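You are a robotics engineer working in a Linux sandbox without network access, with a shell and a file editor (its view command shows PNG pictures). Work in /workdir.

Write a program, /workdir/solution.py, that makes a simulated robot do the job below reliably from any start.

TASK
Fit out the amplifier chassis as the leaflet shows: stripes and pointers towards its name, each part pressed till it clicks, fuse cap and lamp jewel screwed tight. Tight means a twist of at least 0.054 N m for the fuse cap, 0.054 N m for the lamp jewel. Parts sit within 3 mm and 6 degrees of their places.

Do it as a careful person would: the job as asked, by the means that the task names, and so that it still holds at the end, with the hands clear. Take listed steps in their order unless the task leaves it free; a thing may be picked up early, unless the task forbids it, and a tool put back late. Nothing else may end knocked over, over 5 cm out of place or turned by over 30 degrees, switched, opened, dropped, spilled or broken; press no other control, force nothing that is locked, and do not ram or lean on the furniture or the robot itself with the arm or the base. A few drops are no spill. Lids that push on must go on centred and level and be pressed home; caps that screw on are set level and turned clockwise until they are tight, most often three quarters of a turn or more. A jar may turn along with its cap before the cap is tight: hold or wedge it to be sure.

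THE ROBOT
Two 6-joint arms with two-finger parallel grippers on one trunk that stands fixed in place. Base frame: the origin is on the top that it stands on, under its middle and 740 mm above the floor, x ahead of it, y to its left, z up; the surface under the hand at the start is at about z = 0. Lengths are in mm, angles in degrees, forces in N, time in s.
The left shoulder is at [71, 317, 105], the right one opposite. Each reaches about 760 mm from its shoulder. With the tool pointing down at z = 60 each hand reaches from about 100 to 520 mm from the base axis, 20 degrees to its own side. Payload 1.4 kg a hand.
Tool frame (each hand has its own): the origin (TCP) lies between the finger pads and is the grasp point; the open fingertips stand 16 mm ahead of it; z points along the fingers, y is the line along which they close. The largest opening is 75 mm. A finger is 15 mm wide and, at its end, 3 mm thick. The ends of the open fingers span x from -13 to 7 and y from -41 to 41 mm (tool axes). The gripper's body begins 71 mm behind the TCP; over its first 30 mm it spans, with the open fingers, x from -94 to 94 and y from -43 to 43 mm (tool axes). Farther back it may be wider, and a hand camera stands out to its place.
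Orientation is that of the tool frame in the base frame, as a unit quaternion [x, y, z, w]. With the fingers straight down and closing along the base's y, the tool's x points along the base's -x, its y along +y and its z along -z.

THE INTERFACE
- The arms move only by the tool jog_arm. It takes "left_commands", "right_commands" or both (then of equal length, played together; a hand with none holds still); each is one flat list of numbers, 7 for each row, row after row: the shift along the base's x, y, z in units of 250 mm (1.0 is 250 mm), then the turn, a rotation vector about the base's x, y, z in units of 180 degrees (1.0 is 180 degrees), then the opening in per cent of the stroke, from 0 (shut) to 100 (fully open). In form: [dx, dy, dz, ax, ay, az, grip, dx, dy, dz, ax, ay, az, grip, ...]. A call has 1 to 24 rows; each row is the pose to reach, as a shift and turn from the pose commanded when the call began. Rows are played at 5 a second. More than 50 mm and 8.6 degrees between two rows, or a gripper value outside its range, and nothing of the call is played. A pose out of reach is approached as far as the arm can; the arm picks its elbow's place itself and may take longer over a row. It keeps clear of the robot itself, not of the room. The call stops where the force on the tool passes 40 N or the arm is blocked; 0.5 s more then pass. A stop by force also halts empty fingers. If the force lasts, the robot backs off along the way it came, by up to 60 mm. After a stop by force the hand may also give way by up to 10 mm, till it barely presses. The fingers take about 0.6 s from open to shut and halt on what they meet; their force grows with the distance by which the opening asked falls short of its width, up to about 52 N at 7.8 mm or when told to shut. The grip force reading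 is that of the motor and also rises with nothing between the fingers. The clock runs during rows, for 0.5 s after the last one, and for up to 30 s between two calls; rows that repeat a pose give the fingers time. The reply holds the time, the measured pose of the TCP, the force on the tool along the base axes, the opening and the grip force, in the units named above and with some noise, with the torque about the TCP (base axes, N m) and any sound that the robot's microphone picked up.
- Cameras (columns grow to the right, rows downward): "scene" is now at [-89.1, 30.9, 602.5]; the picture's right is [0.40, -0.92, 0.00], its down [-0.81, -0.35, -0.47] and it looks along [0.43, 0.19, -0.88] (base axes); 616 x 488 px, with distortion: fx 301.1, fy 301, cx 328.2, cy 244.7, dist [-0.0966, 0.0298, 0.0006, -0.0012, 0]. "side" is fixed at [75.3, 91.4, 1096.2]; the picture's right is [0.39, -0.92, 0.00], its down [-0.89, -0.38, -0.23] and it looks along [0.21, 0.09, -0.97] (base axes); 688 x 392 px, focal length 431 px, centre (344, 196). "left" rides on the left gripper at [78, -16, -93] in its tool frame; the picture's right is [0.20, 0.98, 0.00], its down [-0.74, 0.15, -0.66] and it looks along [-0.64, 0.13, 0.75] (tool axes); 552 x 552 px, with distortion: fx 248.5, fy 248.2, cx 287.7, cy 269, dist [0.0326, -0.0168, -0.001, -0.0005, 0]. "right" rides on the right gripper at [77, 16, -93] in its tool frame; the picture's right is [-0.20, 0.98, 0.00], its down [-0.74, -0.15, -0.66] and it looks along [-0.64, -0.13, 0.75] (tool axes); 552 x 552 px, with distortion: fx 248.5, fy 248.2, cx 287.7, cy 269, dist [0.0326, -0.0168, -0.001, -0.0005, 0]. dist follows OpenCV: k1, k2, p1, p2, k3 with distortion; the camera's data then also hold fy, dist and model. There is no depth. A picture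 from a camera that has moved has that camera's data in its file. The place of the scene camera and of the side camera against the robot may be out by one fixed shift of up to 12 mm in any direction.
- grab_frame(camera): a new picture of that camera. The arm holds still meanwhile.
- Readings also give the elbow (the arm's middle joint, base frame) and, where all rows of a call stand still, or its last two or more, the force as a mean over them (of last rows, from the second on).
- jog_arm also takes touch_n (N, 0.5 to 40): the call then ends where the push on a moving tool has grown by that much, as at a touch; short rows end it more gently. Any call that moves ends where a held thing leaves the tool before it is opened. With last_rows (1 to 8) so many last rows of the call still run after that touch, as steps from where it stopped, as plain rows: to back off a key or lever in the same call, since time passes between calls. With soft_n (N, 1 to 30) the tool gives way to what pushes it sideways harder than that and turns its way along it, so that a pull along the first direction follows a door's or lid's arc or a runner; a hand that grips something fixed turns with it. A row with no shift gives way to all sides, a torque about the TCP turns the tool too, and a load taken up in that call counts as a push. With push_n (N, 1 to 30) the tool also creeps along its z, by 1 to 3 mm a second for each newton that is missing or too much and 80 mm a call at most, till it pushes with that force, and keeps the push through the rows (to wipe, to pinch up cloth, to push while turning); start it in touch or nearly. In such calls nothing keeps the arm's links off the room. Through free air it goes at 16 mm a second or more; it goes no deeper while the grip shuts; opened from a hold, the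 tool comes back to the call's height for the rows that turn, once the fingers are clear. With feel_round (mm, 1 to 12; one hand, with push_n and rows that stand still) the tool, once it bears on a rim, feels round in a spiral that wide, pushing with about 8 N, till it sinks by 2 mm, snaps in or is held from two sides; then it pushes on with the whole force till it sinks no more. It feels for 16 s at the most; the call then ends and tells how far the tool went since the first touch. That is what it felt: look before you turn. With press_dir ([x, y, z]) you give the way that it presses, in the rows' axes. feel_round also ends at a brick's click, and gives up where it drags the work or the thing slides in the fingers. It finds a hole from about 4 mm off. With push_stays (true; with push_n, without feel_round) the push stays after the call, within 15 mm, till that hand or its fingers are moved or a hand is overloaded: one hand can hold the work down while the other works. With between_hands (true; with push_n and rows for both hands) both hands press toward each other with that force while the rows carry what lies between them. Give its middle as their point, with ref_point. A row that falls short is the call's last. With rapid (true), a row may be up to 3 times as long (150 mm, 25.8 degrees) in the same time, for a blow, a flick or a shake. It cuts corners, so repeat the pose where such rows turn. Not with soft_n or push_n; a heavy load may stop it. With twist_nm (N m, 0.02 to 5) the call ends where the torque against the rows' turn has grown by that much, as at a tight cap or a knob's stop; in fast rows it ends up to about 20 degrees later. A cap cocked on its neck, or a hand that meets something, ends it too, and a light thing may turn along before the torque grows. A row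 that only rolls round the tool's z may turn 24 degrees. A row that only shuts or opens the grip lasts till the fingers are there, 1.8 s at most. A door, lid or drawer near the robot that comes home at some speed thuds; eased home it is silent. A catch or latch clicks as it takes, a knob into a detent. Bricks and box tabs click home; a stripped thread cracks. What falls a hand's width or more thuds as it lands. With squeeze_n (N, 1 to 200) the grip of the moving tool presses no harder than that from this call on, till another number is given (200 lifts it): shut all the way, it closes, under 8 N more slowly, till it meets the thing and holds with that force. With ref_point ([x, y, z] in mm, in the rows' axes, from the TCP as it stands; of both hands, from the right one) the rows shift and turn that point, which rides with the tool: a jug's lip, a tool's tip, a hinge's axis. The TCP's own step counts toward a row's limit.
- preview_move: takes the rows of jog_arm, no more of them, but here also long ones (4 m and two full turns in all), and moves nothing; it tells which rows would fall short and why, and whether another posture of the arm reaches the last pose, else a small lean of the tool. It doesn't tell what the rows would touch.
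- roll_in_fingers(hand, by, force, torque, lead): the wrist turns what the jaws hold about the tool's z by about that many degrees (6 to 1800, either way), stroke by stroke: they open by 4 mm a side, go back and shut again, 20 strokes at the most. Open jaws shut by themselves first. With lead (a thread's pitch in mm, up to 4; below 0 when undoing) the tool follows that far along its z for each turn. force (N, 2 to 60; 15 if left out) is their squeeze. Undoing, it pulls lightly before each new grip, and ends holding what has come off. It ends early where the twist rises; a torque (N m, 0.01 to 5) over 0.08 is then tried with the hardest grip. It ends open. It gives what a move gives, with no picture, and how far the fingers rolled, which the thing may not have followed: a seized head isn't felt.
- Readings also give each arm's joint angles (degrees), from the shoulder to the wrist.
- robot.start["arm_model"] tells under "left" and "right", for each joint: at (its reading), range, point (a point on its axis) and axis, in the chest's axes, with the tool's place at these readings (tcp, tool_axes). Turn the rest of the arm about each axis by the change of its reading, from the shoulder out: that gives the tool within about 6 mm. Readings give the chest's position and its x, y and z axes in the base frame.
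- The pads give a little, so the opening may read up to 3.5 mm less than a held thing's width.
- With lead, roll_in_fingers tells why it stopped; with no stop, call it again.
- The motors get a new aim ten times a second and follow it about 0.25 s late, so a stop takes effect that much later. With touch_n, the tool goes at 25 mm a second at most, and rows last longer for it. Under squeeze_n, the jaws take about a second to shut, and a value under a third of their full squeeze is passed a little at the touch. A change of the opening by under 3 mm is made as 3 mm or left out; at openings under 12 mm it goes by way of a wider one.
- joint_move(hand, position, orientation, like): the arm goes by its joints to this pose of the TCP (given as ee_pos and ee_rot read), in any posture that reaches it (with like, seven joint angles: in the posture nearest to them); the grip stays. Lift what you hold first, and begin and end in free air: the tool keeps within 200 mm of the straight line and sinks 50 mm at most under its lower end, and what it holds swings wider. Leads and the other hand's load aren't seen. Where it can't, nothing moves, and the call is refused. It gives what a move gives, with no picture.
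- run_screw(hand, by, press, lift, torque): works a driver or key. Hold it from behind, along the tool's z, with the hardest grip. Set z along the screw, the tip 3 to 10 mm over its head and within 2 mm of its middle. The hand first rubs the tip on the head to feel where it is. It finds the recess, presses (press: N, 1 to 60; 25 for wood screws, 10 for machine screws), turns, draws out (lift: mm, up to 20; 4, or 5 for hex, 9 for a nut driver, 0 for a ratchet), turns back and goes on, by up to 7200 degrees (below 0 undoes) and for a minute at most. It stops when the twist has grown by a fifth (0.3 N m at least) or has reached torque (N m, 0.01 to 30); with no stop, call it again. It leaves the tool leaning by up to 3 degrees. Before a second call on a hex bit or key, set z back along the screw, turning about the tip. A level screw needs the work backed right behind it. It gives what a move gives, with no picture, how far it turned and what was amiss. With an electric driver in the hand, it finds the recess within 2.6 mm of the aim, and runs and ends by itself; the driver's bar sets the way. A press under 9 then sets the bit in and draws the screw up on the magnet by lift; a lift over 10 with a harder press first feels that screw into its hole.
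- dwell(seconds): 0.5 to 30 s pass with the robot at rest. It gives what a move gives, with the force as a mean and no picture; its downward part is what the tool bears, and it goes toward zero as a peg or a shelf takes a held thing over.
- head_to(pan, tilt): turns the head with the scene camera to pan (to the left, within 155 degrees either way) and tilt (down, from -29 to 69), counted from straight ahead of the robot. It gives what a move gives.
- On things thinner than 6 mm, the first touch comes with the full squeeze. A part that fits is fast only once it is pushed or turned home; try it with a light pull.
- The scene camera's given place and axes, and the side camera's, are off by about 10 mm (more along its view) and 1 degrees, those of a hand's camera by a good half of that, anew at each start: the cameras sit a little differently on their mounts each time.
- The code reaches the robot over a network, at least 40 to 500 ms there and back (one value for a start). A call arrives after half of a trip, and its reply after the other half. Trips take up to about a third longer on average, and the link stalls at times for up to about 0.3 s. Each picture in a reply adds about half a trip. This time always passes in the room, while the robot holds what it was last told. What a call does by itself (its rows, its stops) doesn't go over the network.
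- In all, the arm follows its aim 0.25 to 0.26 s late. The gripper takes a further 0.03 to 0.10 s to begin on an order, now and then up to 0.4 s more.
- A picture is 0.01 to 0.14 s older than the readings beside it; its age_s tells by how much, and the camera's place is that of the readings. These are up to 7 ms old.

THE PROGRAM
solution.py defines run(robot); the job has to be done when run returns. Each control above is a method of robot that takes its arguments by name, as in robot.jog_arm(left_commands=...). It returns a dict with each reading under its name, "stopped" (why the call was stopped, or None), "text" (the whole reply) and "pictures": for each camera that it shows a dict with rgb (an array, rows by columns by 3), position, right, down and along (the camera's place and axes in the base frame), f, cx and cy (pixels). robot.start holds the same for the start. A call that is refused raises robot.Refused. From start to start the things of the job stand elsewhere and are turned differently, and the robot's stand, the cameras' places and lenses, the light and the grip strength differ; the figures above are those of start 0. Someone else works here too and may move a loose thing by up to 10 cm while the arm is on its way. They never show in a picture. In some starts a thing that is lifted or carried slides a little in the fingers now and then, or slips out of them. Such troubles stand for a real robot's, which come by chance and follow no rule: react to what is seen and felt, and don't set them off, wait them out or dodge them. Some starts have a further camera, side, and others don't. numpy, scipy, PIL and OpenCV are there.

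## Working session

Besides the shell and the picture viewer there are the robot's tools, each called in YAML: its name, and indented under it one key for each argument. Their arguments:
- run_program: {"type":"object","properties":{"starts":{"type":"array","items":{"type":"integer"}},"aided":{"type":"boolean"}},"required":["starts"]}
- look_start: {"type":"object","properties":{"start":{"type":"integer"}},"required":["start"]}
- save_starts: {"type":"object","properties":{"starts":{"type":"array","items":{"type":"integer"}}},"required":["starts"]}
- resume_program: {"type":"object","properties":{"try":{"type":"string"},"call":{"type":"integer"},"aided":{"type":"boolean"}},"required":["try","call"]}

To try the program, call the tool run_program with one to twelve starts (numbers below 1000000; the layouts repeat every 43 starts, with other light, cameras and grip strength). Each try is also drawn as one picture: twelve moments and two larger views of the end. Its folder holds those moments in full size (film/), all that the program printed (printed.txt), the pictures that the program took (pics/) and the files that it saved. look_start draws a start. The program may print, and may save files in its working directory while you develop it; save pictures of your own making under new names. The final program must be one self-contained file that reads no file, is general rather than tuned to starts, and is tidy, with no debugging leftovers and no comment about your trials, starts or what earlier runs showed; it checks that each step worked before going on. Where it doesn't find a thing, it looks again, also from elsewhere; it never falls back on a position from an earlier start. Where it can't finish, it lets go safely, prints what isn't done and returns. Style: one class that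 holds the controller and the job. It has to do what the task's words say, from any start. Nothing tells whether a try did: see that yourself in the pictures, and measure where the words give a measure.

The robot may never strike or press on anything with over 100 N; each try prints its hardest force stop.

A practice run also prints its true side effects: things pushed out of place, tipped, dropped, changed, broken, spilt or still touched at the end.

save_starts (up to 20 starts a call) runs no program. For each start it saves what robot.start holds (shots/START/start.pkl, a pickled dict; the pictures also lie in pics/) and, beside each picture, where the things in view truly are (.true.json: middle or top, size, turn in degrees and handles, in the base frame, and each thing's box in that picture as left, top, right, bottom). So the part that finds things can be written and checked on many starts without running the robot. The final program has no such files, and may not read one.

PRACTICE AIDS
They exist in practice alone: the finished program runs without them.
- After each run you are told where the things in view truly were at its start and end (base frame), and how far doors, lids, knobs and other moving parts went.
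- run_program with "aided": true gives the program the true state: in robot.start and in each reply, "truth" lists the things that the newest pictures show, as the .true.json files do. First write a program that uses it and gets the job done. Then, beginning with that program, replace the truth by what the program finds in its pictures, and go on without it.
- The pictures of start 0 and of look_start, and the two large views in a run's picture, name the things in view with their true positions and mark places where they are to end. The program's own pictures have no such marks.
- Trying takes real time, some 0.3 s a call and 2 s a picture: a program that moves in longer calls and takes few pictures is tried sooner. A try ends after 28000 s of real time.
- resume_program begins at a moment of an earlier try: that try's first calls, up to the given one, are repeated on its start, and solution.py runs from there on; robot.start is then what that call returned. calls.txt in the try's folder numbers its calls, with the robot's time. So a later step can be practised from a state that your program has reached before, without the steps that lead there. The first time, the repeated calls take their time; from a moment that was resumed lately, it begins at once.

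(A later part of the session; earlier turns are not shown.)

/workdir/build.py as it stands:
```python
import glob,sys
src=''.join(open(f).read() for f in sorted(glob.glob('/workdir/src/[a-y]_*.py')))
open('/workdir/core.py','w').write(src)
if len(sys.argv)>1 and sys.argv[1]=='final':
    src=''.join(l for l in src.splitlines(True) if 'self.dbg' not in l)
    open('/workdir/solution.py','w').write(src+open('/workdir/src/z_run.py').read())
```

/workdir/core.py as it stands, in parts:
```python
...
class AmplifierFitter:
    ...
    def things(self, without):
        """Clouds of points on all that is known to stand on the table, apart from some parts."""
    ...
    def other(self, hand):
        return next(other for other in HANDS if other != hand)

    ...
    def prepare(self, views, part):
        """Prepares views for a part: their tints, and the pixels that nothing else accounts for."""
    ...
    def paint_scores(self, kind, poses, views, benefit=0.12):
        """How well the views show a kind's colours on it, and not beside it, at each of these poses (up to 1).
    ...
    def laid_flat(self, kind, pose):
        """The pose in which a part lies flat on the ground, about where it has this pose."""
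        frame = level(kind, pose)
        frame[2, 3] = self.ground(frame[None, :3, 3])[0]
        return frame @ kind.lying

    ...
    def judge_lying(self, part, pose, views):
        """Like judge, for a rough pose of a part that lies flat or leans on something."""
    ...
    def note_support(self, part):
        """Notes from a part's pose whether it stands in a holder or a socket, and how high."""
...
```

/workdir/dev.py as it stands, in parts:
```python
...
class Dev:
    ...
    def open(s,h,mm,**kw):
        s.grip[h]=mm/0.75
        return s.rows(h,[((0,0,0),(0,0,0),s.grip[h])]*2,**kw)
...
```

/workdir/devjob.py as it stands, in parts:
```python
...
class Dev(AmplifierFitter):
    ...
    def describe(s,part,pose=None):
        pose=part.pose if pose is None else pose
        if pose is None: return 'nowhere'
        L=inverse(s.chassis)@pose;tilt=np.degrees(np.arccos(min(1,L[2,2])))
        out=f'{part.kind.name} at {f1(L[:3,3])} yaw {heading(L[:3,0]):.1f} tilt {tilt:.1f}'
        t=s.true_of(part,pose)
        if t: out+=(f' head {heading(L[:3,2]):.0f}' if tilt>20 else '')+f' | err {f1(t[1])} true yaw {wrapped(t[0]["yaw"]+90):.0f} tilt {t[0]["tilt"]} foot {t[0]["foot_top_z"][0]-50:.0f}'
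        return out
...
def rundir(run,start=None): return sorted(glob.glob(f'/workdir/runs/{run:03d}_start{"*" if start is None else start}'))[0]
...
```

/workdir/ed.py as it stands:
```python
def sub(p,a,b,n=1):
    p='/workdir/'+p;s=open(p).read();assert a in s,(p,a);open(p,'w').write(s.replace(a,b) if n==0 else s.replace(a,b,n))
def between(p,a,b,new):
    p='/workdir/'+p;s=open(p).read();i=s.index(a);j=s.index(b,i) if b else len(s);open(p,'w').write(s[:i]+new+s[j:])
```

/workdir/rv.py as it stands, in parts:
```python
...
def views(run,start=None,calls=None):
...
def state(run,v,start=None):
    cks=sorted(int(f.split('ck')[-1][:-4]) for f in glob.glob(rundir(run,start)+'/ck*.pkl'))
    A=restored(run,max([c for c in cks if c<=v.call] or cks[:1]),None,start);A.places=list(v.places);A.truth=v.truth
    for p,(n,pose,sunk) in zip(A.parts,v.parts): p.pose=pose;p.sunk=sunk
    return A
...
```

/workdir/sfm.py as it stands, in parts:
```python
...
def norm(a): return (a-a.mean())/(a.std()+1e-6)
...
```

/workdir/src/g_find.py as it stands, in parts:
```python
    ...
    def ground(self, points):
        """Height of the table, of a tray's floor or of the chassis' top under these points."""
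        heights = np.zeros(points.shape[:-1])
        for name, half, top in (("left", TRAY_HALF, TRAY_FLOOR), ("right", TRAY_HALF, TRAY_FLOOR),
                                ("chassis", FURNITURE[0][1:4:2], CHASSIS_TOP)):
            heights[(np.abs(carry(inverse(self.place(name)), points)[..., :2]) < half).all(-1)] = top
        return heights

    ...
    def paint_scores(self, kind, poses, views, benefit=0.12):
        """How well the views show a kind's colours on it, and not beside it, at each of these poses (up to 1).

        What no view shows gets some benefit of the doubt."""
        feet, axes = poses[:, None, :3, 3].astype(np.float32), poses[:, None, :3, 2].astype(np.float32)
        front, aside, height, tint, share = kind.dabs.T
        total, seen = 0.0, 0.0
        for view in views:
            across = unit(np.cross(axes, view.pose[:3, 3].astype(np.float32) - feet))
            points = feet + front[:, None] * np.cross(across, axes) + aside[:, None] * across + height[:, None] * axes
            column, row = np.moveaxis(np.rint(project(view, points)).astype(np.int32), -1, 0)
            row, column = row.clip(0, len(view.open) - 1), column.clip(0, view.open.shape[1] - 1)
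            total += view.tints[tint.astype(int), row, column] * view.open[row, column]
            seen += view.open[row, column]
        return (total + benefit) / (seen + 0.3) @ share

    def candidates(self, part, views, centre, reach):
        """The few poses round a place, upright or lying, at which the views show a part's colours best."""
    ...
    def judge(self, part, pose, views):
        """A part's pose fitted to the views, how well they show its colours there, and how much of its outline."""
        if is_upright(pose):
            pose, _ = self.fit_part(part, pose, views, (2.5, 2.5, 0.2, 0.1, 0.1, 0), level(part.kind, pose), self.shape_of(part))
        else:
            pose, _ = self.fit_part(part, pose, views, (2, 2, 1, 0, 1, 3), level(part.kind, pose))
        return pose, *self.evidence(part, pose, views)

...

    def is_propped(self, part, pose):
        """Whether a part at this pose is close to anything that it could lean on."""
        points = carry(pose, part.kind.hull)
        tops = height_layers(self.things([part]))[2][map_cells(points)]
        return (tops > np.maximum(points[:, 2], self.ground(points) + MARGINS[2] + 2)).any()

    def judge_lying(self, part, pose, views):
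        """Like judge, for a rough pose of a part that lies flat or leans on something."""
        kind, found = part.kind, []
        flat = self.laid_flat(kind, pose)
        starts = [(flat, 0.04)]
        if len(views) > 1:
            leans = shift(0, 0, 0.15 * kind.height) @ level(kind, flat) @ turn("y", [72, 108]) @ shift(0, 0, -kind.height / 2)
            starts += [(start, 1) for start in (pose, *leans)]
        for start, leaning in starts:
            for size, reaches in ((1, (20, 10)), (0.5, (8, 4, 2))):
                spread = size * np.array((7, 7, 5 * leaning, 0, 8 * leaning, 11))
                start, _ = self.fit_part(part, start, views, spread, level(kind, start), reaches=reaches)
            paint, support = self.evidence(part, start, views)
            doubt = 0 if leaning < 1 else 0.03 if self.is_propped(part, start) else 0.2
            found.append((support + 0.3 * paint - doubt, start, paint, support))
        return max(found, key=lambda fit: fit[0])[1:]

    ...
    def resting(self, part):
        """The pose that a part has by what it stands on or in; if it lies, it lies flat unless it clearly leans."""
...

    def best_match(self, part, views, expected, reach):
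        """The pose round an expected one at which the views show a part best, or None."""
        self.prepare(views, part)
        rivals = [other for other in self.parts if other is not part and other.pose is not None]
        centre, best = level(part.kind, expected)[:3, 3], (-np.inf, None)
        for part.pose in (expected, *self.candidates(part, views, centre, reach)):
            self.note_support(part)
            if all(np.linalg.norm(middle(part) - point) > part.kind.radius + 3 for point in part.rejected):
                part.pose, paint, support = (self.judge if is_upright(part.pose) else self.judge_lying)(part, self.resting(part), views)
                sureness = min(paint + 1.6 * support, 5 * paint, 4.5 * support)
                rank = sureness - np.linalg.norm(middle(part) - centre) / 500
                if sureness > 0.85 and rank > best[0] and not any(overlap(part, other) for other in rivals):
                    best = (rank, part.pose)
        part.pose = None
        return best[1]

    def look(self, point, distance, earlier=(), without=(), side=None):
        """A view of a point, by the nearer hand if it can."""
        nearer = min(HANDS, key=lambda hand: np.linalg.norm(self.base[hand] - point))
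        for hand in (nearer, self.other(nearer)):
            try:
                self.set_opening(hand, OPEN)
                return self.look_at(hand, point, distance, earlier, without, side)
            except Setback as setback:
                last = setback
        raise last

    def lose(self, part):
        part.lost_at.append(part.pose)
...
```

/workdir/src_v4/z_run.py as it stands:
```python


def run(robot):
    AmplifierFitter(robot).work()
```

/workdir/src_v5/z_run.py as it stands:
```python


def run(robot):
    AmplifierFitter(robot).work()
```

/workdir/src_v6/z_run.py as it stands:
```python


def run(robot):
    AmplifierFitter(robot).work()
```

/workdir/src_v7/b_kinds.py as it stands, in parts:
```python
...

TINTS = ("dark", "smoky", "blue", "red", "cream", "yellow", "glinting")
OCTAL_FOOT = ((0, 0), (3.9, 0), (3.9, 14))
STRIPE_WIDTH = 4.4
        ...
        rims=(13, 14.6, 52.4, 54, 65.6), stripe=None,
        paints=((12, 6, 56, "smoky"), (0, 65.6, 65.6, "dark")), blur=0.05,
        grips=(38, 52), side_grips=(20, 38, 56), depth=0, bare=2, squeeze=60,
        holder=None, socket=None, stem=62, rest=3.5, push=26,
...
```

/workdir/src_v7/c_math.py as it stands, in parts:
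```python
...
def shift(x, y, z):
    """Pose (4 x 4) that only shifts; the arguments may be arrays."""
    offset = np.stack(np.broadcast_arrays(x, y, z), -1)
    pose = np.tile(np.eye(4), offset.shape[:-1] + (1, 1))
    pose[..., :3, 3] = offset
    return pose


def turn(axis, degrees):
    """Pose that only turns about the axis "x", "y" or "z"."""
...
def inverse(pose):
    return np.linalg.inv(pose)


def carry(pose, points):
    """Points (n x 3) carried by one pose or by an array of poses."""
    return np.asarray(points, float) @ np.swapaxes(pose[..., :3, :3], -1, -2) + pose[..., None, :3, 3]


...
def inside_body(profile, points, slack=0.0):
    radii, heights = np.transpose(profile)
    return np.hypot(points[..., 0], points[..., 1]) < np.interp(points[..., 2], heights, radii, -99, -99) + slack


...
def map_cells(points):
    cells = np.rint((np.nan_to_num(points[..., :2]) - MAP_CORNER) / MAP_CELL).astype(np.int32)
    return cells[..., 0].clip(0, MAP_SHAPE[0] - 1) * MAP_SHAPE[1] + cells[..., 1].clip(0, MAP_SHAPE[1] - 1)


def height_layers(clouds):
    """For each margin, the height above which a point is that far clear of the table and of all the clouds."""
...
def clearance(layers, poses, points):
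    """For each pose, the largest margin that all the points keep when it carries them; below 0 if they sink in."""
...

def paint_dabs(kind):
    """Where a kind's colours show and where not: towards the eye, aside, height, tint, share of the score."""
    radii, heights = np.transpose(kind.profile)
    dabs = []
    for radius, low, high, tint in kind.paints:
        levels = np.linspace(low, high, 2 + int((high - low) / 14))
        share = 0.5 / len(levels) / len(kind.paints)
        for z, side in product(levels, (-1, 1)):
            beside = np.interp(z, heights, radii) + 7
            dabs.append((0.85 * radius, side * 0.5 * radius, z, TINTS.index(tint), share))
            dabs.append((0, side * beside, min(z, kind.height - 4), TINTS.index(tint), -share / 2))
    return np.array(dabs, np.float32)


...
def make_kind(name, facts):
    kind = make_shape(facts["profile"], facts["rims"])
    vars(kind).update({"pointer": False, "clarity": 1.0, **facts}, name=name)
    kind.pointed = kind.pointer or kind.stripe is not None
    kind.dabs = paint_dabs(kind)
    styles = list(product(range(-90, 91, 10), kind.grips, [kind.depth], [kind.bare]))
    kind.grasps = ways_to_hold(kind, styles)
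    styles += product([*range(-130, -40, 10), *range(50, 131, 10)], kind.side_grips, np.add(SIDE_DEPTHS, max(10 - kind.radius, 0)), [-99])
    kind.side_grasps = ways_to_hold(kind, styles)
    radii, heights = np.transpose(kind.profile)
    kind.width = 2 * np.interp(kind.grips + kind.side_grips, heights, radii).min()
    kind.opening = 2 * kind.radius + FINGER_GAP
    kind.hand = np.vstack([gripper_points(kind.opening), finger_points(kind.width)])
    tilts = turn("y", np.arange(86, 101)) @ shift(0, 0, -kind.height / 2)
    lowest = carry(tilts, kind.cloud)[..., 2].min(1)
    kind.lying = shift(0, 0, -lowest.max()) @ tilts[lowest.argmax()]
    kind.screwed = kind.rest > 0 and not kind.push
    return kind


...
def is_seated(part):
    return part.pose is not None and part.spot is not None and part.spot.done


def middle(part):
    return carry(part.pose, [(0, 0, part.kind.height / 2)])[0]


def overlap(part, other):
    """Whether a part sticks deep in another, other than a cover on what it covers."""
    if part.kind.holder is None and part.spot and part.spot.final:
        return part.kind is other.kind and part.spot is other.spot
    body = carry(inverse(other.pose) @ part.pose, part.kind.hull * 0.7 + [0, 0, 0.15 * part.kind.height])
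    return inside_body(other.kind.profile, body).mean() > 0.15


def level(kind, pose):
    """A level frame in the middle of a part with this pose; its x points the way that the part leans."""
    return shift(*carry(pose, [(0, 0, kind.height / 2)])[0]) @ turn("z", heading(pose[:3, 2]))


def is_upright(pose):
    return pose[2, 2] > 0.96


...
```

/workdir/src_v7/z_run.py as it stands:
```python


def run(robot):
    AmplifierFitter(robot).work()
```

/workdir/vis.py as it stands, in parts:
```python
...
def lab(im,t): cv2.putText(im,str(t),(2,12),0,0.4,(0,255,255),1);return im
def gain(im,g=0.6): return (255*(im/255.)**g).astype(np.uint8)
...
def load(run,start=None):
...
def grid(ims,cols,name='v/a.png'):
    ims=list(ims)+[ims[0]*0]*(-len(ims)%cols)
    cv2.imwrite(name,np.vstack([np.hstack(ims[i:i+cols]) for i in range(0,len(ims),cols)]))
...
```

```bash
cd /workdir && cat vis.py | head -60; cat > t55.py <<'EOF'
from rv import *
import sys
run,st=int(sys.argv[1]),int(sys.argv[2]);calls=[int(c) for c in sys.argv[3].split(',')]
allc=[w['call'] for w in pickle.load(open(rundir(run,st)+'/views.pkl','rb'))]
cs=sorted({x for c in calls for x in [x for x in allc if x<=c][-2:]})
grid([lab(gain(v.rgb.astype(np.uint8),0.8),str(v.call)) for v in views(run,st,cs)],4 if len(cs)>6 else 3 if len(cs)>4 else 2)
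EOF
python3 t55.py 49 101 483,491,678
```

```text
from core import *
import pickle,mont
np.set_printoptions(precision=2,suppress=True,linewidth=170)
def vcam(v,C,half,res=None,n=300,up=(0,0,1)):
    """virtual camera at the view's place, looking at C; returns picture and projector"""
    C=np.array(C,float);o=v.pose[:3,3];z=unit(C-o);x=unit(np.cross(z,up));y=np.cross(z,x)
    g=(np.arange(n)-(n-1)/2)*2*half/n
    P=C+g[None,:,None]*x+g[:,None,None]*y
    uv=project(v,P).astype(np.float32);im=cv2.remap(np.ascontiguousarray(v.rgb).astype(np.uint8),uv[...,0],uv[...,1],cv2.INTER_CUBIC)
    D=np.linalg.norm(C-o)
    def pr(X):
        d=np.asarray(X,float)-o;return np.stack([d@x,d@y],-1)/(d@z)[...,None]*D*n/(2*half)+(n-1)/2
    pr.ray=lambda u:(o,unit(C+(u[0]-(n-1)/2)*2*half/n*x+(u[1]-(n-1)/2)*2*half/n*y-o))
    return np.ascontiguousarray(im[...,::-1]),pr
def dots(im,p,c=(0,255,0)):
    for u in np.reshape(p,(-1,2)):
        if 0<=u[0]<im.shape[1]-1 and 0<=u[1]<im.shape[0]-1: im[int(round(u[1])),int(round(u[0]))]=c
def circ(x,y,z,r,n=40):
    a=np.linspace(0,2*np.pi,n,endpoint=False);return np.c_[x+r*np.cos(a),y+r*np.sin(a),a*0+z]
def box(x0,x1,y0,y1,z0,z1,n=30):
    c=np.array([(x,y,z) for x in(x0,x1) for y in (y0,y1) for z in (z0,z1)],float)
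    return np.concatenate([np.linspace(c[i],c[i^b],n) for i in range(8) for b in(1,2,4) if i<i^b])
def lab(im,t): cv2.putText(im,str(t),(2,12),0,0.4,(0,255,255),1);return im
def gain(im,g=0.6): return (255*(im/255.)**g).astype(np.uint8)
def ray(v,u):
    K=np.array([[v.focal[0],0,v.centre[0]],[0,v.focal[1],v.centre[1]],[0,0,1]])
    n=cv2.undistortPointsIter(np.array(u,float).reshape(-1,1,2),K,np.array(v.dist,float),None,None,(3,20,1e-9)).reshape(2)
    return v.pose[:3,3],unit(v.pose[:3,:3]@[*n,1])
def onz(v,u,z):
    o,d=ray(v,u);return o+d*(z-o[2])/d[2]
def load(run,start=None):
    import glob
    d=sorted(glob.glob(f'/workdir/runs/{run:03d}_start{"*" if start is None else start}'))[0]
    D=pickle.load(open(d+'/views.pkl','rb'))
    A=AmplifierFitter(SimpleNamespace(start=pickle.load(open('/workdir/shots/0/start.pkl','rb'))))
    vars(A).update(D['state'])
    for v in D['views']:
        v.rgb=v.rgb.astype(np.float32);v.grey=v.rgb.mean(2);v.free=v.free.astype(np.float32);v.gradients=gradients(v.rgb)
        if hasattr(v,'hand'): A.place_view(v)
    return A,D['views']
def upright(v): return np.ascontiguousarray(v.rgb[::-1,::-1,::-1]).astype(np.uint8)
def axis_frame(foot,top):
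    z=unit(np.array(top,float)-foot);x=unit(np.cross([0.01,1,0.02],z));T=shift(*foot);T[:3,:3]=np.c_[x,np.cross(z,x),z];return T
def side(v,T,H,R=24,res=0.2,lo=-8):
    e=carry(inverse(T),[v.pose[:3,3]])[0];s=unit(np.array([-e[1],e[0],0]))
    z=np.arange(H+12,lo,-res);r=np.arange(-R,R,res)
    P=z[:,None,None]*[0,0,1]+r[None,:,None]*s
    uv=project(v,carry(T,P)).astype(np.float32);im=gain(cv2.remap(v.rgb.astype(np.uint8),uv[...,0],uv[...,1],cv2.INTER_CUBIC))[...,::-1].copy()
    for zz in range(0,int(H)+1,5):
        y=int(round((H+12-zz)/res));cv2.line(im,(0,y),(12 if zz%10 else 6,y),(0,255,0),1)
        if zz%10==0: cv2.putText(im,str(zz),(7,y+4),0,0.35,(0,255,255),1)
    def pr(X):
        d=X-e;n=np.cross(s,[0,0,1]);Y=e+d*((-e@n)/(d@n))[:,None];return np.c_[(Y@s+R)/res,(H+12-Y[:,2])/res]
    return im,pr,e
_D={}
def data(st):
    if not _D: _D.update(pickle.load(open('/workdir/data.pkl','rb')))
    D=_D[st];A=AmplifierFitter(SimpleNamespace(start=pickle.load(open('/workdir/shots/0/start.pkl','rb'))));vars(A).update(D['state']);V=[]
    for w in D['views']:
        v=SimpleNamespace(**vars(w));v.rgb=v.rgb.astype(np.float32);v.grey=v.rgb.mean(2);v.free=v.free.astype(np.float32);v.gradients=gradients(v.rgb);V.append(v)
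```

View /workdir/v/a.png

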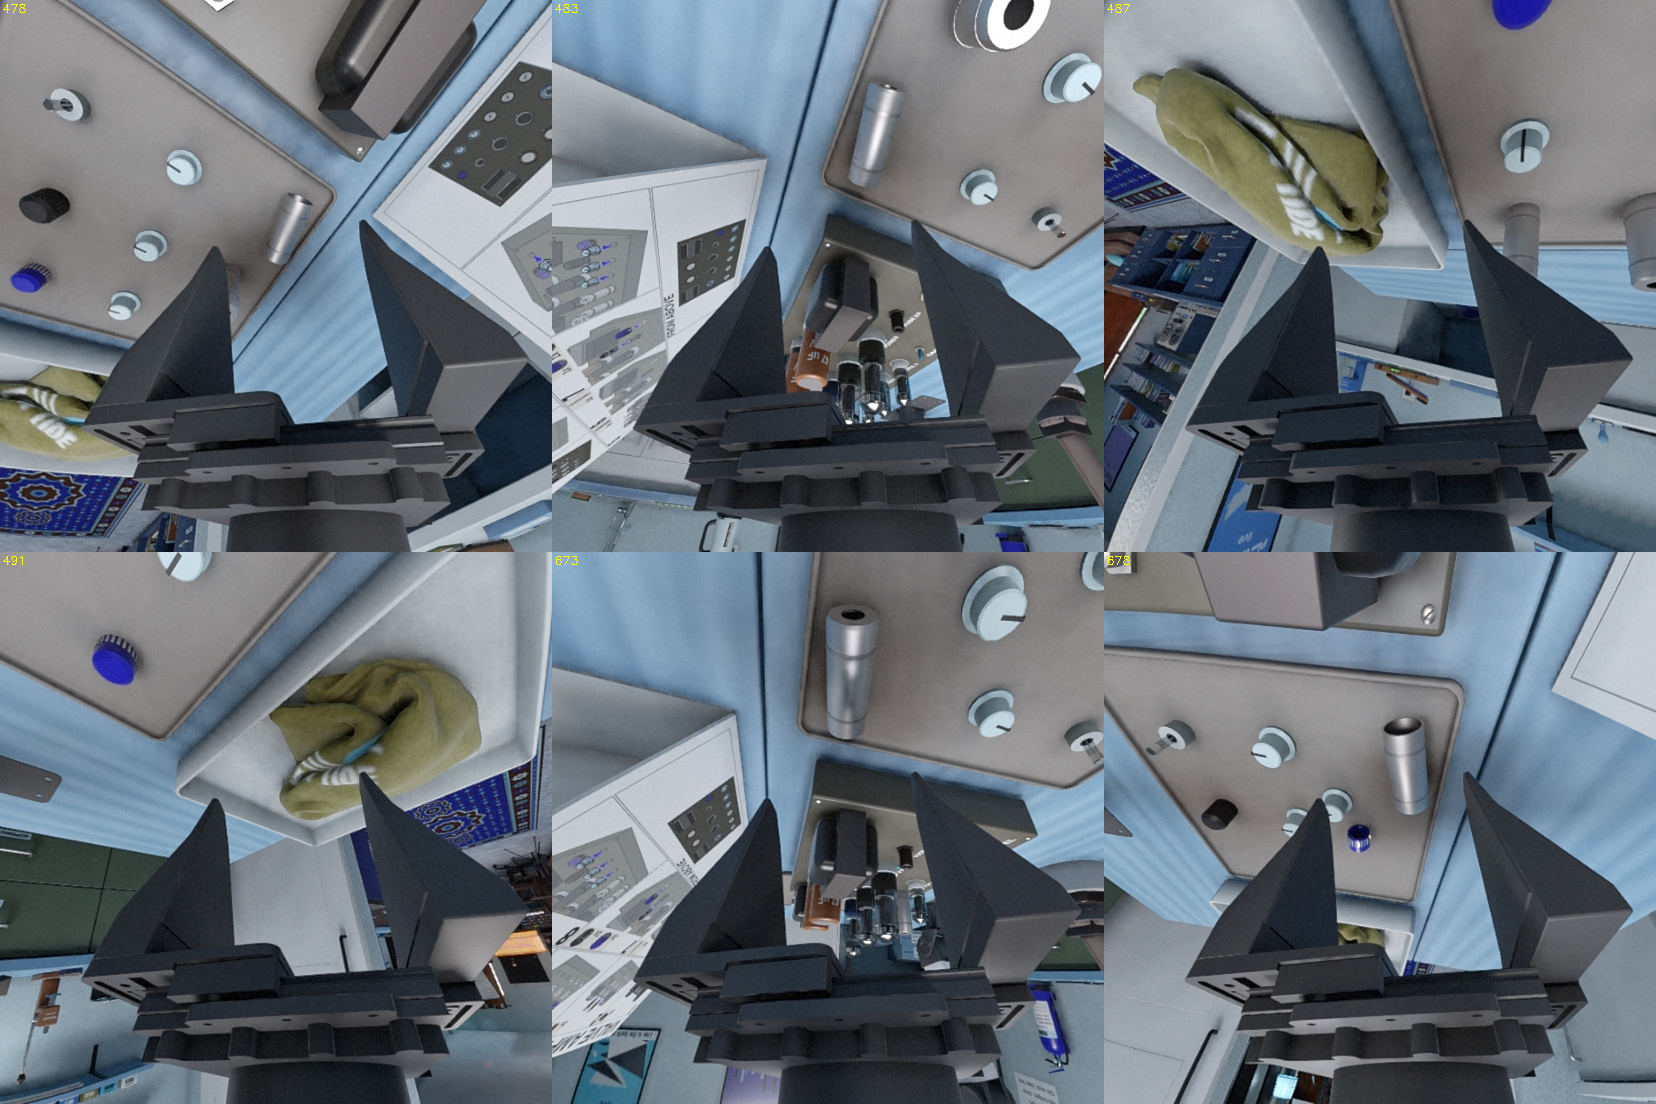

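```bash
cd /workdir && sed -i 's/gain(v.rgb.astype(np.uint8),0.8)/gain(v.rgb[...,::-1].astype(np.uint8),0.8)/' t55.py && sed -n 88,106p src/c_math.py && cat > t56.py <<'EOF'
from rv import *
import sys
run,st=int(sys.argv[1]),int(sys.argv[2]);name=sys.argv[3];calls=[int(c) for c in sys.argv[4].split(',')]
allc=[w['call'] for w in pickle.load(open(rundir(run,st)+'/views.pkl','rb'))]
for c in calls:
    cs=[x for x in allc if x<=c][-2:];V=views(run,st,cs);A=state(run,V[-1],st);A.truth=V[0].truth+V[1].truth
    ts=[t for t in A.truth if t['name']==name and t['tilt']>30]
    if not ts: continue
    t=ts[0];k=A.kinds[name];C=carry(V[0].W,[t['centre']])[0]
    ps=[p for p in A.parts if p.kind.name==name and not is_seated(p)]
    p=min(ps,key=lambda p:0 if p.pose is None else 1 if not is_upright(p.pose) else 2);p.rejected=[];p.pose=None
    A.prepare(V,p);best=[]
    for h in (t['yaw'],t['yaw']+180,t['yaw']+90,t['yaw']-90):
        p.pose=A.laid_flat(k,shift(*C)@turn('z',h)@turn('y',90)@shift(0,0,-k.height/2));A.note_support(p)
        P,paint,sup=A.judge_lying(p,p.pose,V);best.append((sup,paint,P))
    best.sort(key=lambda b:-b[0])
    for sup,paint,P in best[:2]: print(c,'%.2f %.2f'%(paint,sup),A.describe(p,P))
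    P=best[0][2]
    for tint in TINTS:
        for rad in (k.radius,k.radius*0.3):
            kk=SimpleNamespace(**vars(k));kk.paints=((rad,0.1*k.height,0.9*k.height,tint),);kk.dabs=paint_dabs(kk);print(tint,'%.2f'%A.paint_scores(kk,P[None],V,0.02)[0],end=' ')
    print()
EOF
python3 t56.py 49 101 "valve shield" 483,669,678,682
```

```text
    return [np.atleast_3d(cv2.Sobel(smooth, -1, 1 - k, k, scale=1 / 8)) for k in (0, 1)]


def tints(rgb):
    """How well each pixel shows each of the TINTS; its colour is given in units of the trays' grey."""
    red, green, blue = cv2.split(np.log(cv2.GaussianBlur(rgb, (0, 0), 1.0) + 0.03))
    ramp = lambda value, none, full: np.clip((value - none) / (full - none), 0, 1)
    reddish, bluish = ramp(red - green, 0.35, 0.6), ramp(blue - red, 0.25, 0.5)
    plain = (1 - reddish) * (1 - bluish)
    cream = ramp(green - blue, 0.04, 0.1) * ramp(red - green, 0.16, 0.11) * ramp(green, -0.6, -0.35)
    yellow = ramp(green - blue, 0.4, 0.7) * ramp(red - green, 0.4, 0.25)
    dark, smoky = ramp(green, -0.4, -0.85) * plain, ramp(green, -0.08, -0.35) * plain
    shades = np.log(cv2.GaussianBlur(rgb.mean(2), (0, 0), 0.6) + 0.1)
    down, right = np.gradient(shades)
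    a, b, c = (cv2.GaussianBlur(square, (0, 0), 2.0) for square in (right * right, right * down, down * down))
    glinting = ramp(np.sqrt(((a + c) / 2 - np.hypot((a - c) / 2, b)).clip(0)), 0.015, 0.065)
    return np.array([dark, smoky, bluish, reddish, cream, yellow, glinting], np.float16)


483 -0.08 0.31 valve shield at [107.9 -264.9 -31.8] yaw 101.5 tilt 89.9 head 101 | err [0.5 -2.6 -0.7] true yaw 101 tilt 90 foot -45
483 0.23 0.22 valve shield at [111.5 -194.3 -32.4] yaw 89.5 tilt 90.1 head -90 | err [10.6 4.5 -1.4] true yaw 101 tilt 90 foot -45
dark -0.08 dark -0.09 smoky -0.15 smoky -0.32 blue 0.00 blue 0.00 red 0.00 red 0.00 cream 0.33 cream 0.01 yellow 0.00 yellow 0.00 glinting 0.04 glinting 0.18 
669 0.45 0.36 valve shield at [96.7 -194.3 -32.2] yaw -74.8 tilt 89.9 head -78 | err [2.2 5.3 -1.1] true yaw 101 tilt 90 foot -45
669 0.11 0.32 valve shield at [110.3 -262.1 -32.2] yaw -74.9 tilt 90.0 head 102 | err [2.8 0.1 -1.2] true yaw 101 tilt 90 foot -45
dark 0.04 dark 0.01 smoky 0.22 smoky 0.02 blue 0.01 blue 0.01 red 0.01 red 0.01 cream -0.02 cream -0.02 yellow 0.01 yellow 0.01 glinting 0.27 glinting 0.31 
678 -0.19 0.42 valve shield at [107.2 -262.8 -31.0] yaw 101.2 tilt 89.9 head 101 | err [-0.1 -0.4 0.0] true yaw 101 tilt 90 foot -45
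678 0.18 0.40 valve shield at [93.8 -196.1 -30.5] yaw 101.5 tilt 90.6 head -79 | err [-0.8 3.5 0.1] true yaw 101 tilt 90 foot -45
dark -0.11 dark -0.11 smoky -0.14 smoky -0.22 blue 0.00 blue 0.00 red 0.00 red 0.00 cream 0.39 cream 0.23 yellow 0.00 yellow 0.00 glinting 0.01 glinting 0.28 
682 -0.03 0.40 valve shield at [94.5 -199.1 -32.1] yaw 101.3 tilt 90.3 head -79 | err [-0.5 0.4 -1.3] true yaw 101 tilt 90 foot -45
682 -0.25 0.37 valve shield at [107.0 -264.2 -32.1] yaw -78.6 tilt 90.2 head 101 | err [-0.1 -1.7 -1.2] true yaw 101 tilt 90 foot -45
dark -0.11 dark -0.11 smoky -0.10 smoky -0.28 blue 0.01 blue 0.01 red 0.01 red 0.01 cream 0.13 cream 0.12 yellow 0.01 yellow 0.01 glinting 0.01 glinting 0.22 
```

```bash
cd /workdir && cat > t57.py <<'EOF'
from rv import *
V=views(49,101,[478,483,673,678]);ims=[]
for v in V:
    rgb=v.rgb/v.grey_level
    shades = np.log(cv2.GaussianBlur(rgb.mean(2), (0, 0), 0.6) + 0.1)
    down, right = np.gradient(shades)
    a, b, c = (cv2.GaussianBlur(square, (0, 0), 2.0) for square in (right * right, right * down, down * down))
    s=np.clip((np.sqrt(a+c)-0.015)/0.04,0,1)
    ims+=[np.repeat((s*255).astype(np.uint8)[...,None],3,2)]
    g=np.log(rgb[...,1]+0.03);s=np.clip((g-0.1)/0.25,0,1)
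    ims+=[np.repeat((s*255).astype(np.uint8)[...,None],3,2)]
grid(ims,4)
EOF
python3 t57.py
```

```text
(no output)
```

View /workdir/v/a.png

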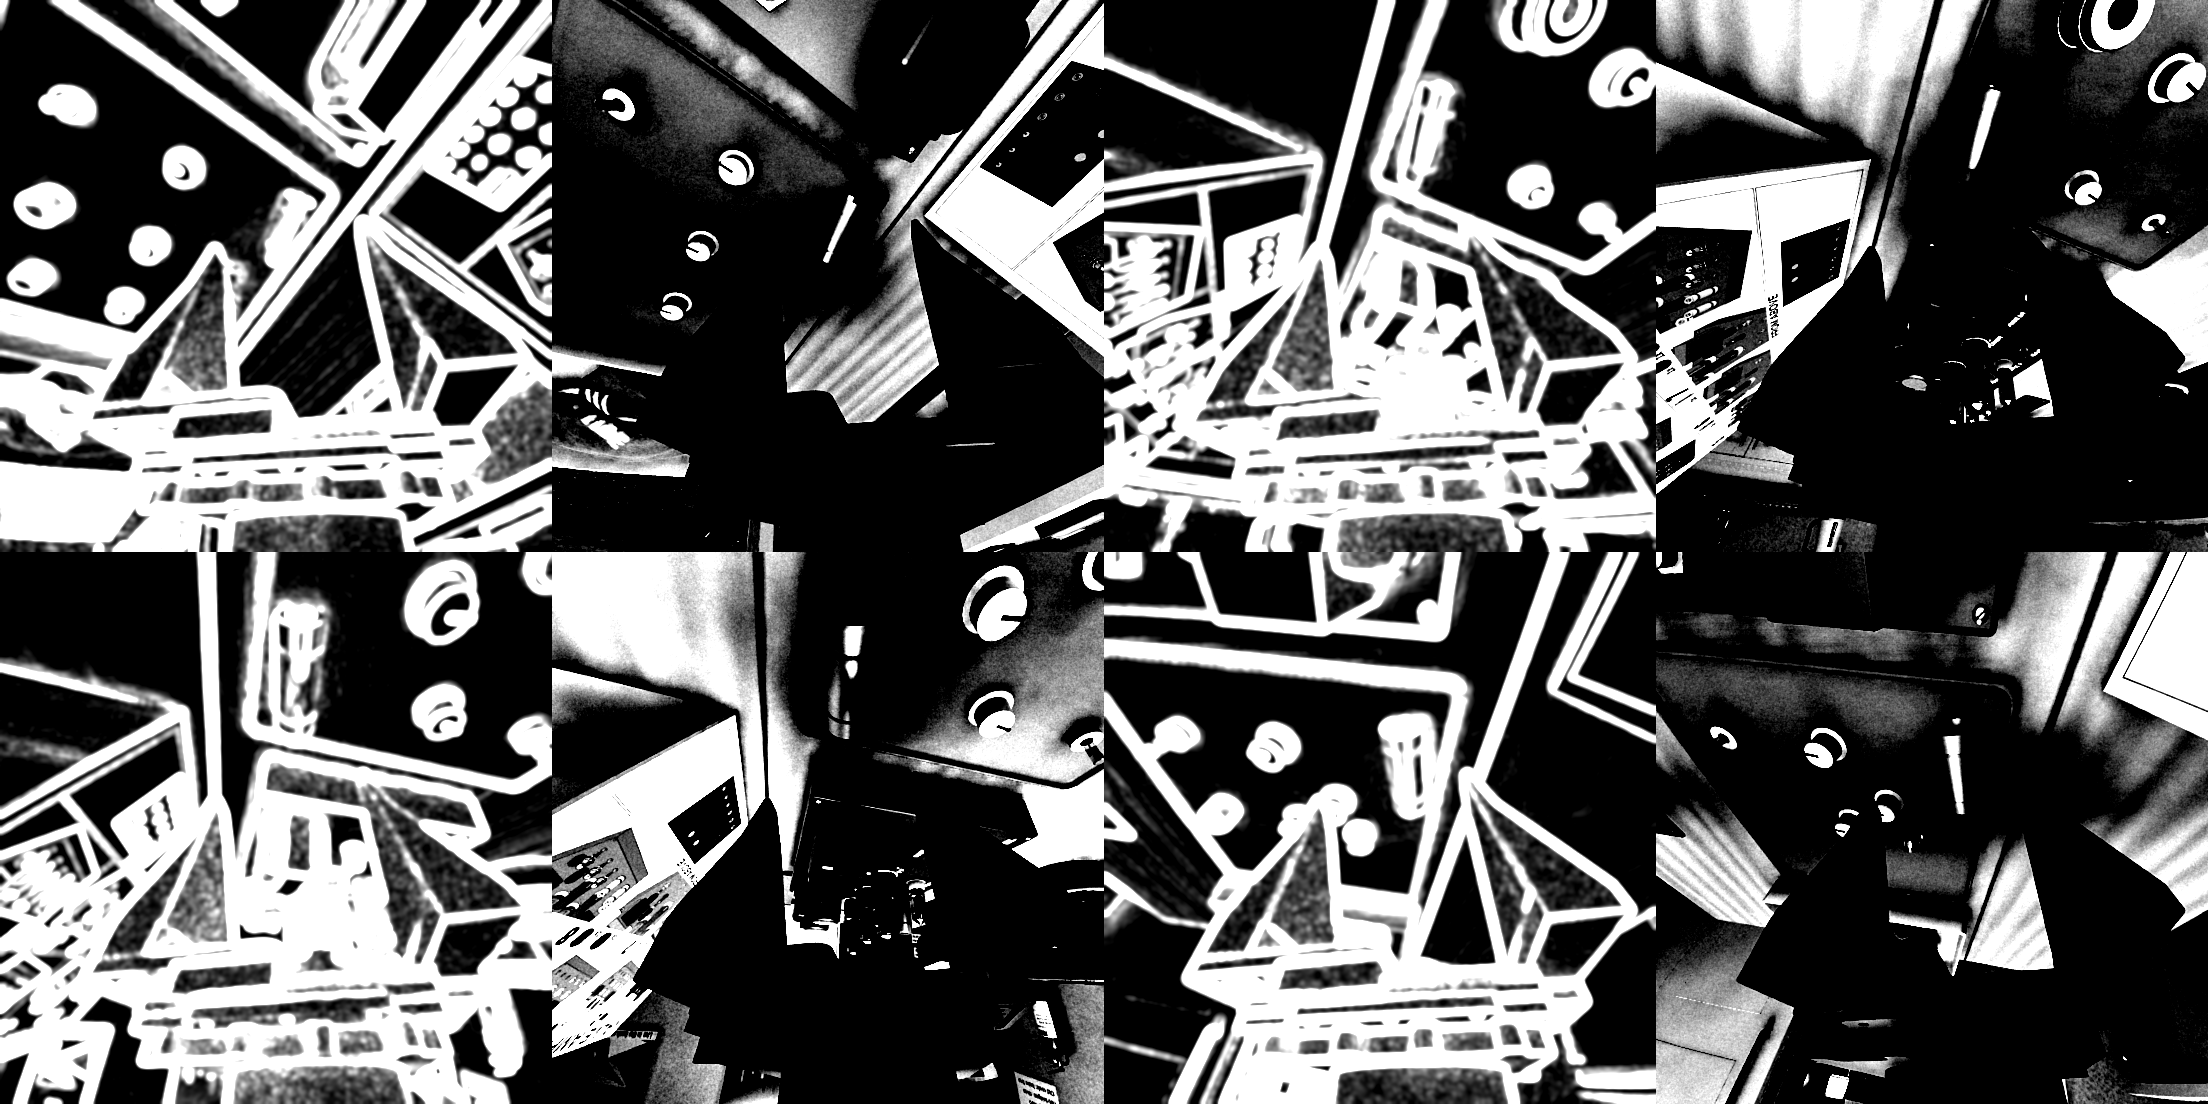

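```bash
cd /workdir && cat > /tmp/e2.py <<'EOF'
import sys; sys.path.insert(0,'/workdir')
from ed import *
between('src/g_find.py','    def is_propped(','    def judge_lying(','')
sub('src/g_find.py','def judge_lying(self, part, pose, views):','def judge_lying(self, part, pose, views, layers):')
sub('src/g_find.py','''            doubt = 0 if leaning < 1 else 0.03 if self.is_propped(part, start) else 0.2
''','''            points = carry(start, kind.hull)
            propped = layers[2][map_cells(points)] > np.maximum(points[:, 2], self.ground(points) + MARGINS[2] + 2)
            doubt = 0 if leaning < 1 else 0.03 if propped.any() else 0.2
''')
between('src/g_find.py','    def best_match(','    def look(','''    def best_match(self, part, views, expected, reach):
        """The pose round an expected one at which the views show a part best, or None."""
        self.prepare(views, part)
        layers = height_layers(self.things([part]))
        centre, best = level(part.kind, expected)[:3, 3], (-np.inf, None)
        for part.pose in (expected, *self.candidates(part, views, centre, reach)):
            self.note_support(part)
            if any(np.linalg.norm(middle(part) - point) < part.kind.radius + 3 for point in part.rejected):
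                continue
            if is_upright(part.pose):
                part.pose, paint, support = self.judge(part, self.resting(part), views)
            else:
                part.pose, paint, support = self.judge_lying(part, part.pose, views, layers)
            sureness = min(paint + 1.6 * support, 5 * paint, 4.5 * support)
            rank = sureness - np.linalg.norm(middle(part) - centre) / 500
            if sureness > 0.85 and rank > best[0] and self.is_possible(part, layers):
                best = (rank, part.pose)
        part.pose = None
        return best[1]

    def is_possible(self, part, layers):
        """Whether nothing else is where a part seems to be, other than what it sits in or covers."""
        others = [other for other in self.parts if other is not part and other.pose is not None]
        if part.spot:
            return not any(other.spot is part.spot or part.kind.holder and overlap(part, other) for other in others)
        return clearance(layers, part.pose, part.kind.core) > -7 and not any(overlap(part, other) for other in others)

''')
between('src/c_math.py','def overlap(','def level(','''def overlap(part, other):
    """Whether a part sticks deep in another."""
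    return inside_body(other.kind.profile, carry(inverse(other.pose) @ part.pose, part.kind.core)).mean() > 0.15


''')
sub('src/c_math.py','''    kind.dabs = paint_dabs(kind)
''','''    kind.core = kind.hull * 0.65 + [0, 0, 0.175 * kind.height]
    kind.dabs, kind.lying_dabs = (paint_dabs(kind, facts.get(paints, kind.paints)) for paints in ("paints", "lying_paints"))
''')
sub('src/c_math.py','def paint_dabs(kind):','def paint_dabs(kind, paints):')
sub('src/c_math.py','in kind.paints:','in paints:')
sub('src/c_math.py','len(kind.paints)','len(paints)')
sub('src/g_find.py','= kind.dabs.T','= (kind.dabs if is_upright(poses[0]) else kind.lying_dabs).T')
sub('src/c_math.py','''    return np.array([dark, smoky, bluish, reddish, cream, yellow, glinting], np.float16)''','''    streaked = ramp(np.sqrt(a + c), 0.012, 0.05)
    return np.array([dark, smoky, bluish, reddish, cream, yellow, glinting, streaked], np.float16)''')
sub('src/b_kinds.py','"glinting")\nOCTAL','"glinting", "streaked")\nOCTAL')
sub('src/b_kinds.py','''(0, 65.6, 65.6, "dark")), blur=0.05,''','''(0, 65.6, 65.6, "dark")), blur=0.05,
        lying_paints=((12, 6, 60, "streaked"), (3, 6, 60, "streaked"), (8, 1, 1, "dark")),''')
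EOF
python3 /tmp/e2.py; grep -n "overlap\|\.spot\b" src/g_find.py src/c_math.py | head -30; sed -n 270,287p src/c_math.py
```

```text
src/g_find.py:35:        if part.spot and part.kind.holder:
src/g_find.py:36:            fixture = part.spot.fixture
src/g_find.py:37:            return with_fixture(part.kind, fixture, self.fixture_pose(part.spot)[2, 3] + fixture.kind.height - part.foot)
src/g_find.py:245:            return shift(*(self.where(part.spot) if part.spot else part.pose)[:2, 3], part.foot) @ turn("z", heading(part.pose[:3, 0]))
src/g_find.py:262:        if part.spot:
src/g_find.py:289:        if part.spot:
src/g_find.py:290:            return not any(other.spot is part.spot or part.kind.holder and overlap(part, other) for other in others)
src/g_find.py:291:        return clearance(layers, part.pose, part.kind.core) > -7 and not any(overlap(part, other) for other in others)
src/g_find.py:353:        part.sunk, part.foot, part.spot = 0, self.ground(part.pose[None, :3, 3])[0], None
src/g_find.py:359:                part.sunk, part.foot, part.spot = spot.sunk - rest, self.where(spot)[2, 3] + rest, spot
src/c_math.py:463:    return part.pose is not None and part.spot is not None and part.spot.done
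src/c_math.py:470:def overlap(part, other):
            points += list(spread_along([(x0, y0, z), (x1, y0, z), (x1, y1, z), (x0, y1, z), (x0, y0, z)], 28))
    return np.array(points)


def tray_outline(eye):
    """Points and tangents of a tray's outer edge as it shows from a point in its frame."""
    points, tangents = [], []
    for outward in np.array([(1, 0, 0), (0, 1, 0), (-1, 0, 0), (0, -1, 0)]):
        tangent = np.cross([0, 0, 1], outward)
        half, length = np.abs(outward[:2]) @ TRAY_HALF, np.abs(tangent[:2]) @ TRAY_HALF - 14
        sight = unit(np.array([eye @ outward - half, eye[2]]))
        height = TRAY_RIM / 2 if sight[0] > 0 else TRAY_RIM - TRAY_EDGE
        middle = outward * (half - TRAY_EDGE * (1 - sight[1])) + [0, 0, height - TRAY_EDGE * sight[0]]
        points += [middle + t * tangent for t in np.linspace(-length, length, 40)]
        tangents += [tangent] * 40
    return np.array(points), np.array(tangents)
```

```bash
cd /workdir && python3 build.py && cat > t58.py <<'EOF'
from rv import *
import sys,io
run,st=int(sys.argv[1]),int(sys.argv[2]);name=sys.argv[3];calls=[int(c) for c in sys.argv[4].split(',')]
allc=[w['call'] for w in pickle.load(open(rundir(run,st)+'/views.pkl','rb'))]
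for c in calls:
    cs=[x for x in allc if x<=c][-2:];V=views(run,st,cs);A=state(run,V[-1],st);A.truth=V[0].truth+V[1].truth
    ts=[t for t in A.truth if t['name']==name and t['tilt']>30]
    if not ts: continue
    t=ts[0];k=A.kinds[name];C=carry(V[0].W,[t['centre']])[0]
    ps=[p for p in A.parts if p.kind.name==name and not is_seated(p)]
    p=min(ps,key=lambda p:0 if p.pose is None else 1 if not is_upright(p.pose) else 2);p.rejected=[];p.pose=None
    jl=A.judge_lying
    def judge(part,*a):
        r=jl(part,*a);print('    %.2f %.2f'%r[1:],A.describe(part,r[0]));return r
    A.judge_lying=judge;A.robot.n=c
    A.best_match(p,V,shift(*C+[30,60,50]),float(sys.argv[5]))
EOF
python3 t58.py 49 101 "valve shield" 483,669,678,682 280
```

```text
    0.48 0.34 valve shield at [16.4 -100.1 32.7] yaw -62.8 tilt 117.4 head 119 | err [-96.2 157.1 49.0] true yaw 101 tilt 90 foot -45
    0.00 0.38 valve shield at [-10.8 -86.3 34.0] yaw 85.1 tilt 95.7 head -90 | err [-110.3 114.4 61.8] true yaw 101 tilt 90 foot -45
    0.59 0.30 valve shield at [-22.3 -436.9 -21.1] yaw 25.7 tilt 98.8 head -170 | err [-131.2 -50.5 -13.0] true yaw -5 tilt 0 foot -45
 483     0s   match valve shield at [-22.3 -436.9 -21.1] yaw 25.7 tilt 98.8 head -170 | err [-131.2 -50.5 -13.0] true yaw -5 tilt 0 foot -45
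    0.25 0.25 valve shield at [-110.1 -439.8 -31.4] yaw -86.0 tilt 104.3 head 94 | err [-216.3 -174.4 -8.3] true yaw 101 tilt 90 foot -45
    0.35 0.27 valve shield at [140.4 -245.9 -32.1] yaw 97.1 tilt 90.1 head -91 | err [38.1 -47.5 -1.2] true yaw 101 tilt 90 foot -45
    0.26 0.51 valve shield at [106.9 -254.0 -29.6] yaw -120.8 tilt 59.2 head -120 | err [-8.7 -46.6 17.8] true yaw 101 tilt 90 foot -45
 669     0s   match valve shield at [106.9 -254.0 -29.6] yaw -120.8 tilt 59.2 head -120 | err [-8.7 -46.6 17.8] true yaw 101 tilt 90 foot -45
    0.52 0.27 valve shield at [62.0 -458.6 -37.2] yaw 10.2 tilt 90.0 head 1 | err [-10.7 -226.8 -6.2] true yaw 101 tilt 90 foot -45
    0.14 0.27 valve shield at [-7.9 -102.9 26.4] yaw -84.8 tilt 76.5 head -84 | err [-104.1 98.8 64.9] true yaw 101 tilt 90 foot -45
    0.12 0.37 valve shield at [138.8 -444.3 -32.1] yaw 90.2 tilt 90.0 head 90 | err [35.2 -181.9 -1.1] true yaw 101 tilt 90 foot -45
 678     0s   match None
    0.54 0.28 valve shield at [61.5 -449.1 -32.2] yaw 20.8 tilt 90.0 head 1 | err [-11.0 -217.3 -1.2] true yaw 101 tilt 90 foot -45
    0.12 0.37 valve shield at [138.9 -444.2 -32.2] yaw -84.7 tilt 90.0 head 90 | err [35.2 -181.8 -1.2] true yaw 101 tilt 90 foot -45
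    0.54 0.21 valve shield at [101.3 -449.5 -32.5] yaw -0.6 tilt 90.1 head 180 | err [-35.2 -217.8 -1.5] true yaw 101 tilt 90 foot -45
 682     0s   match valve shield at [61.5 -449.1 -32.2] yaw 20.8 tilt 90.0 head 1 | err [-11.0 -217.3 -1.2] true yaw 101 tilt 90 foot -45
```

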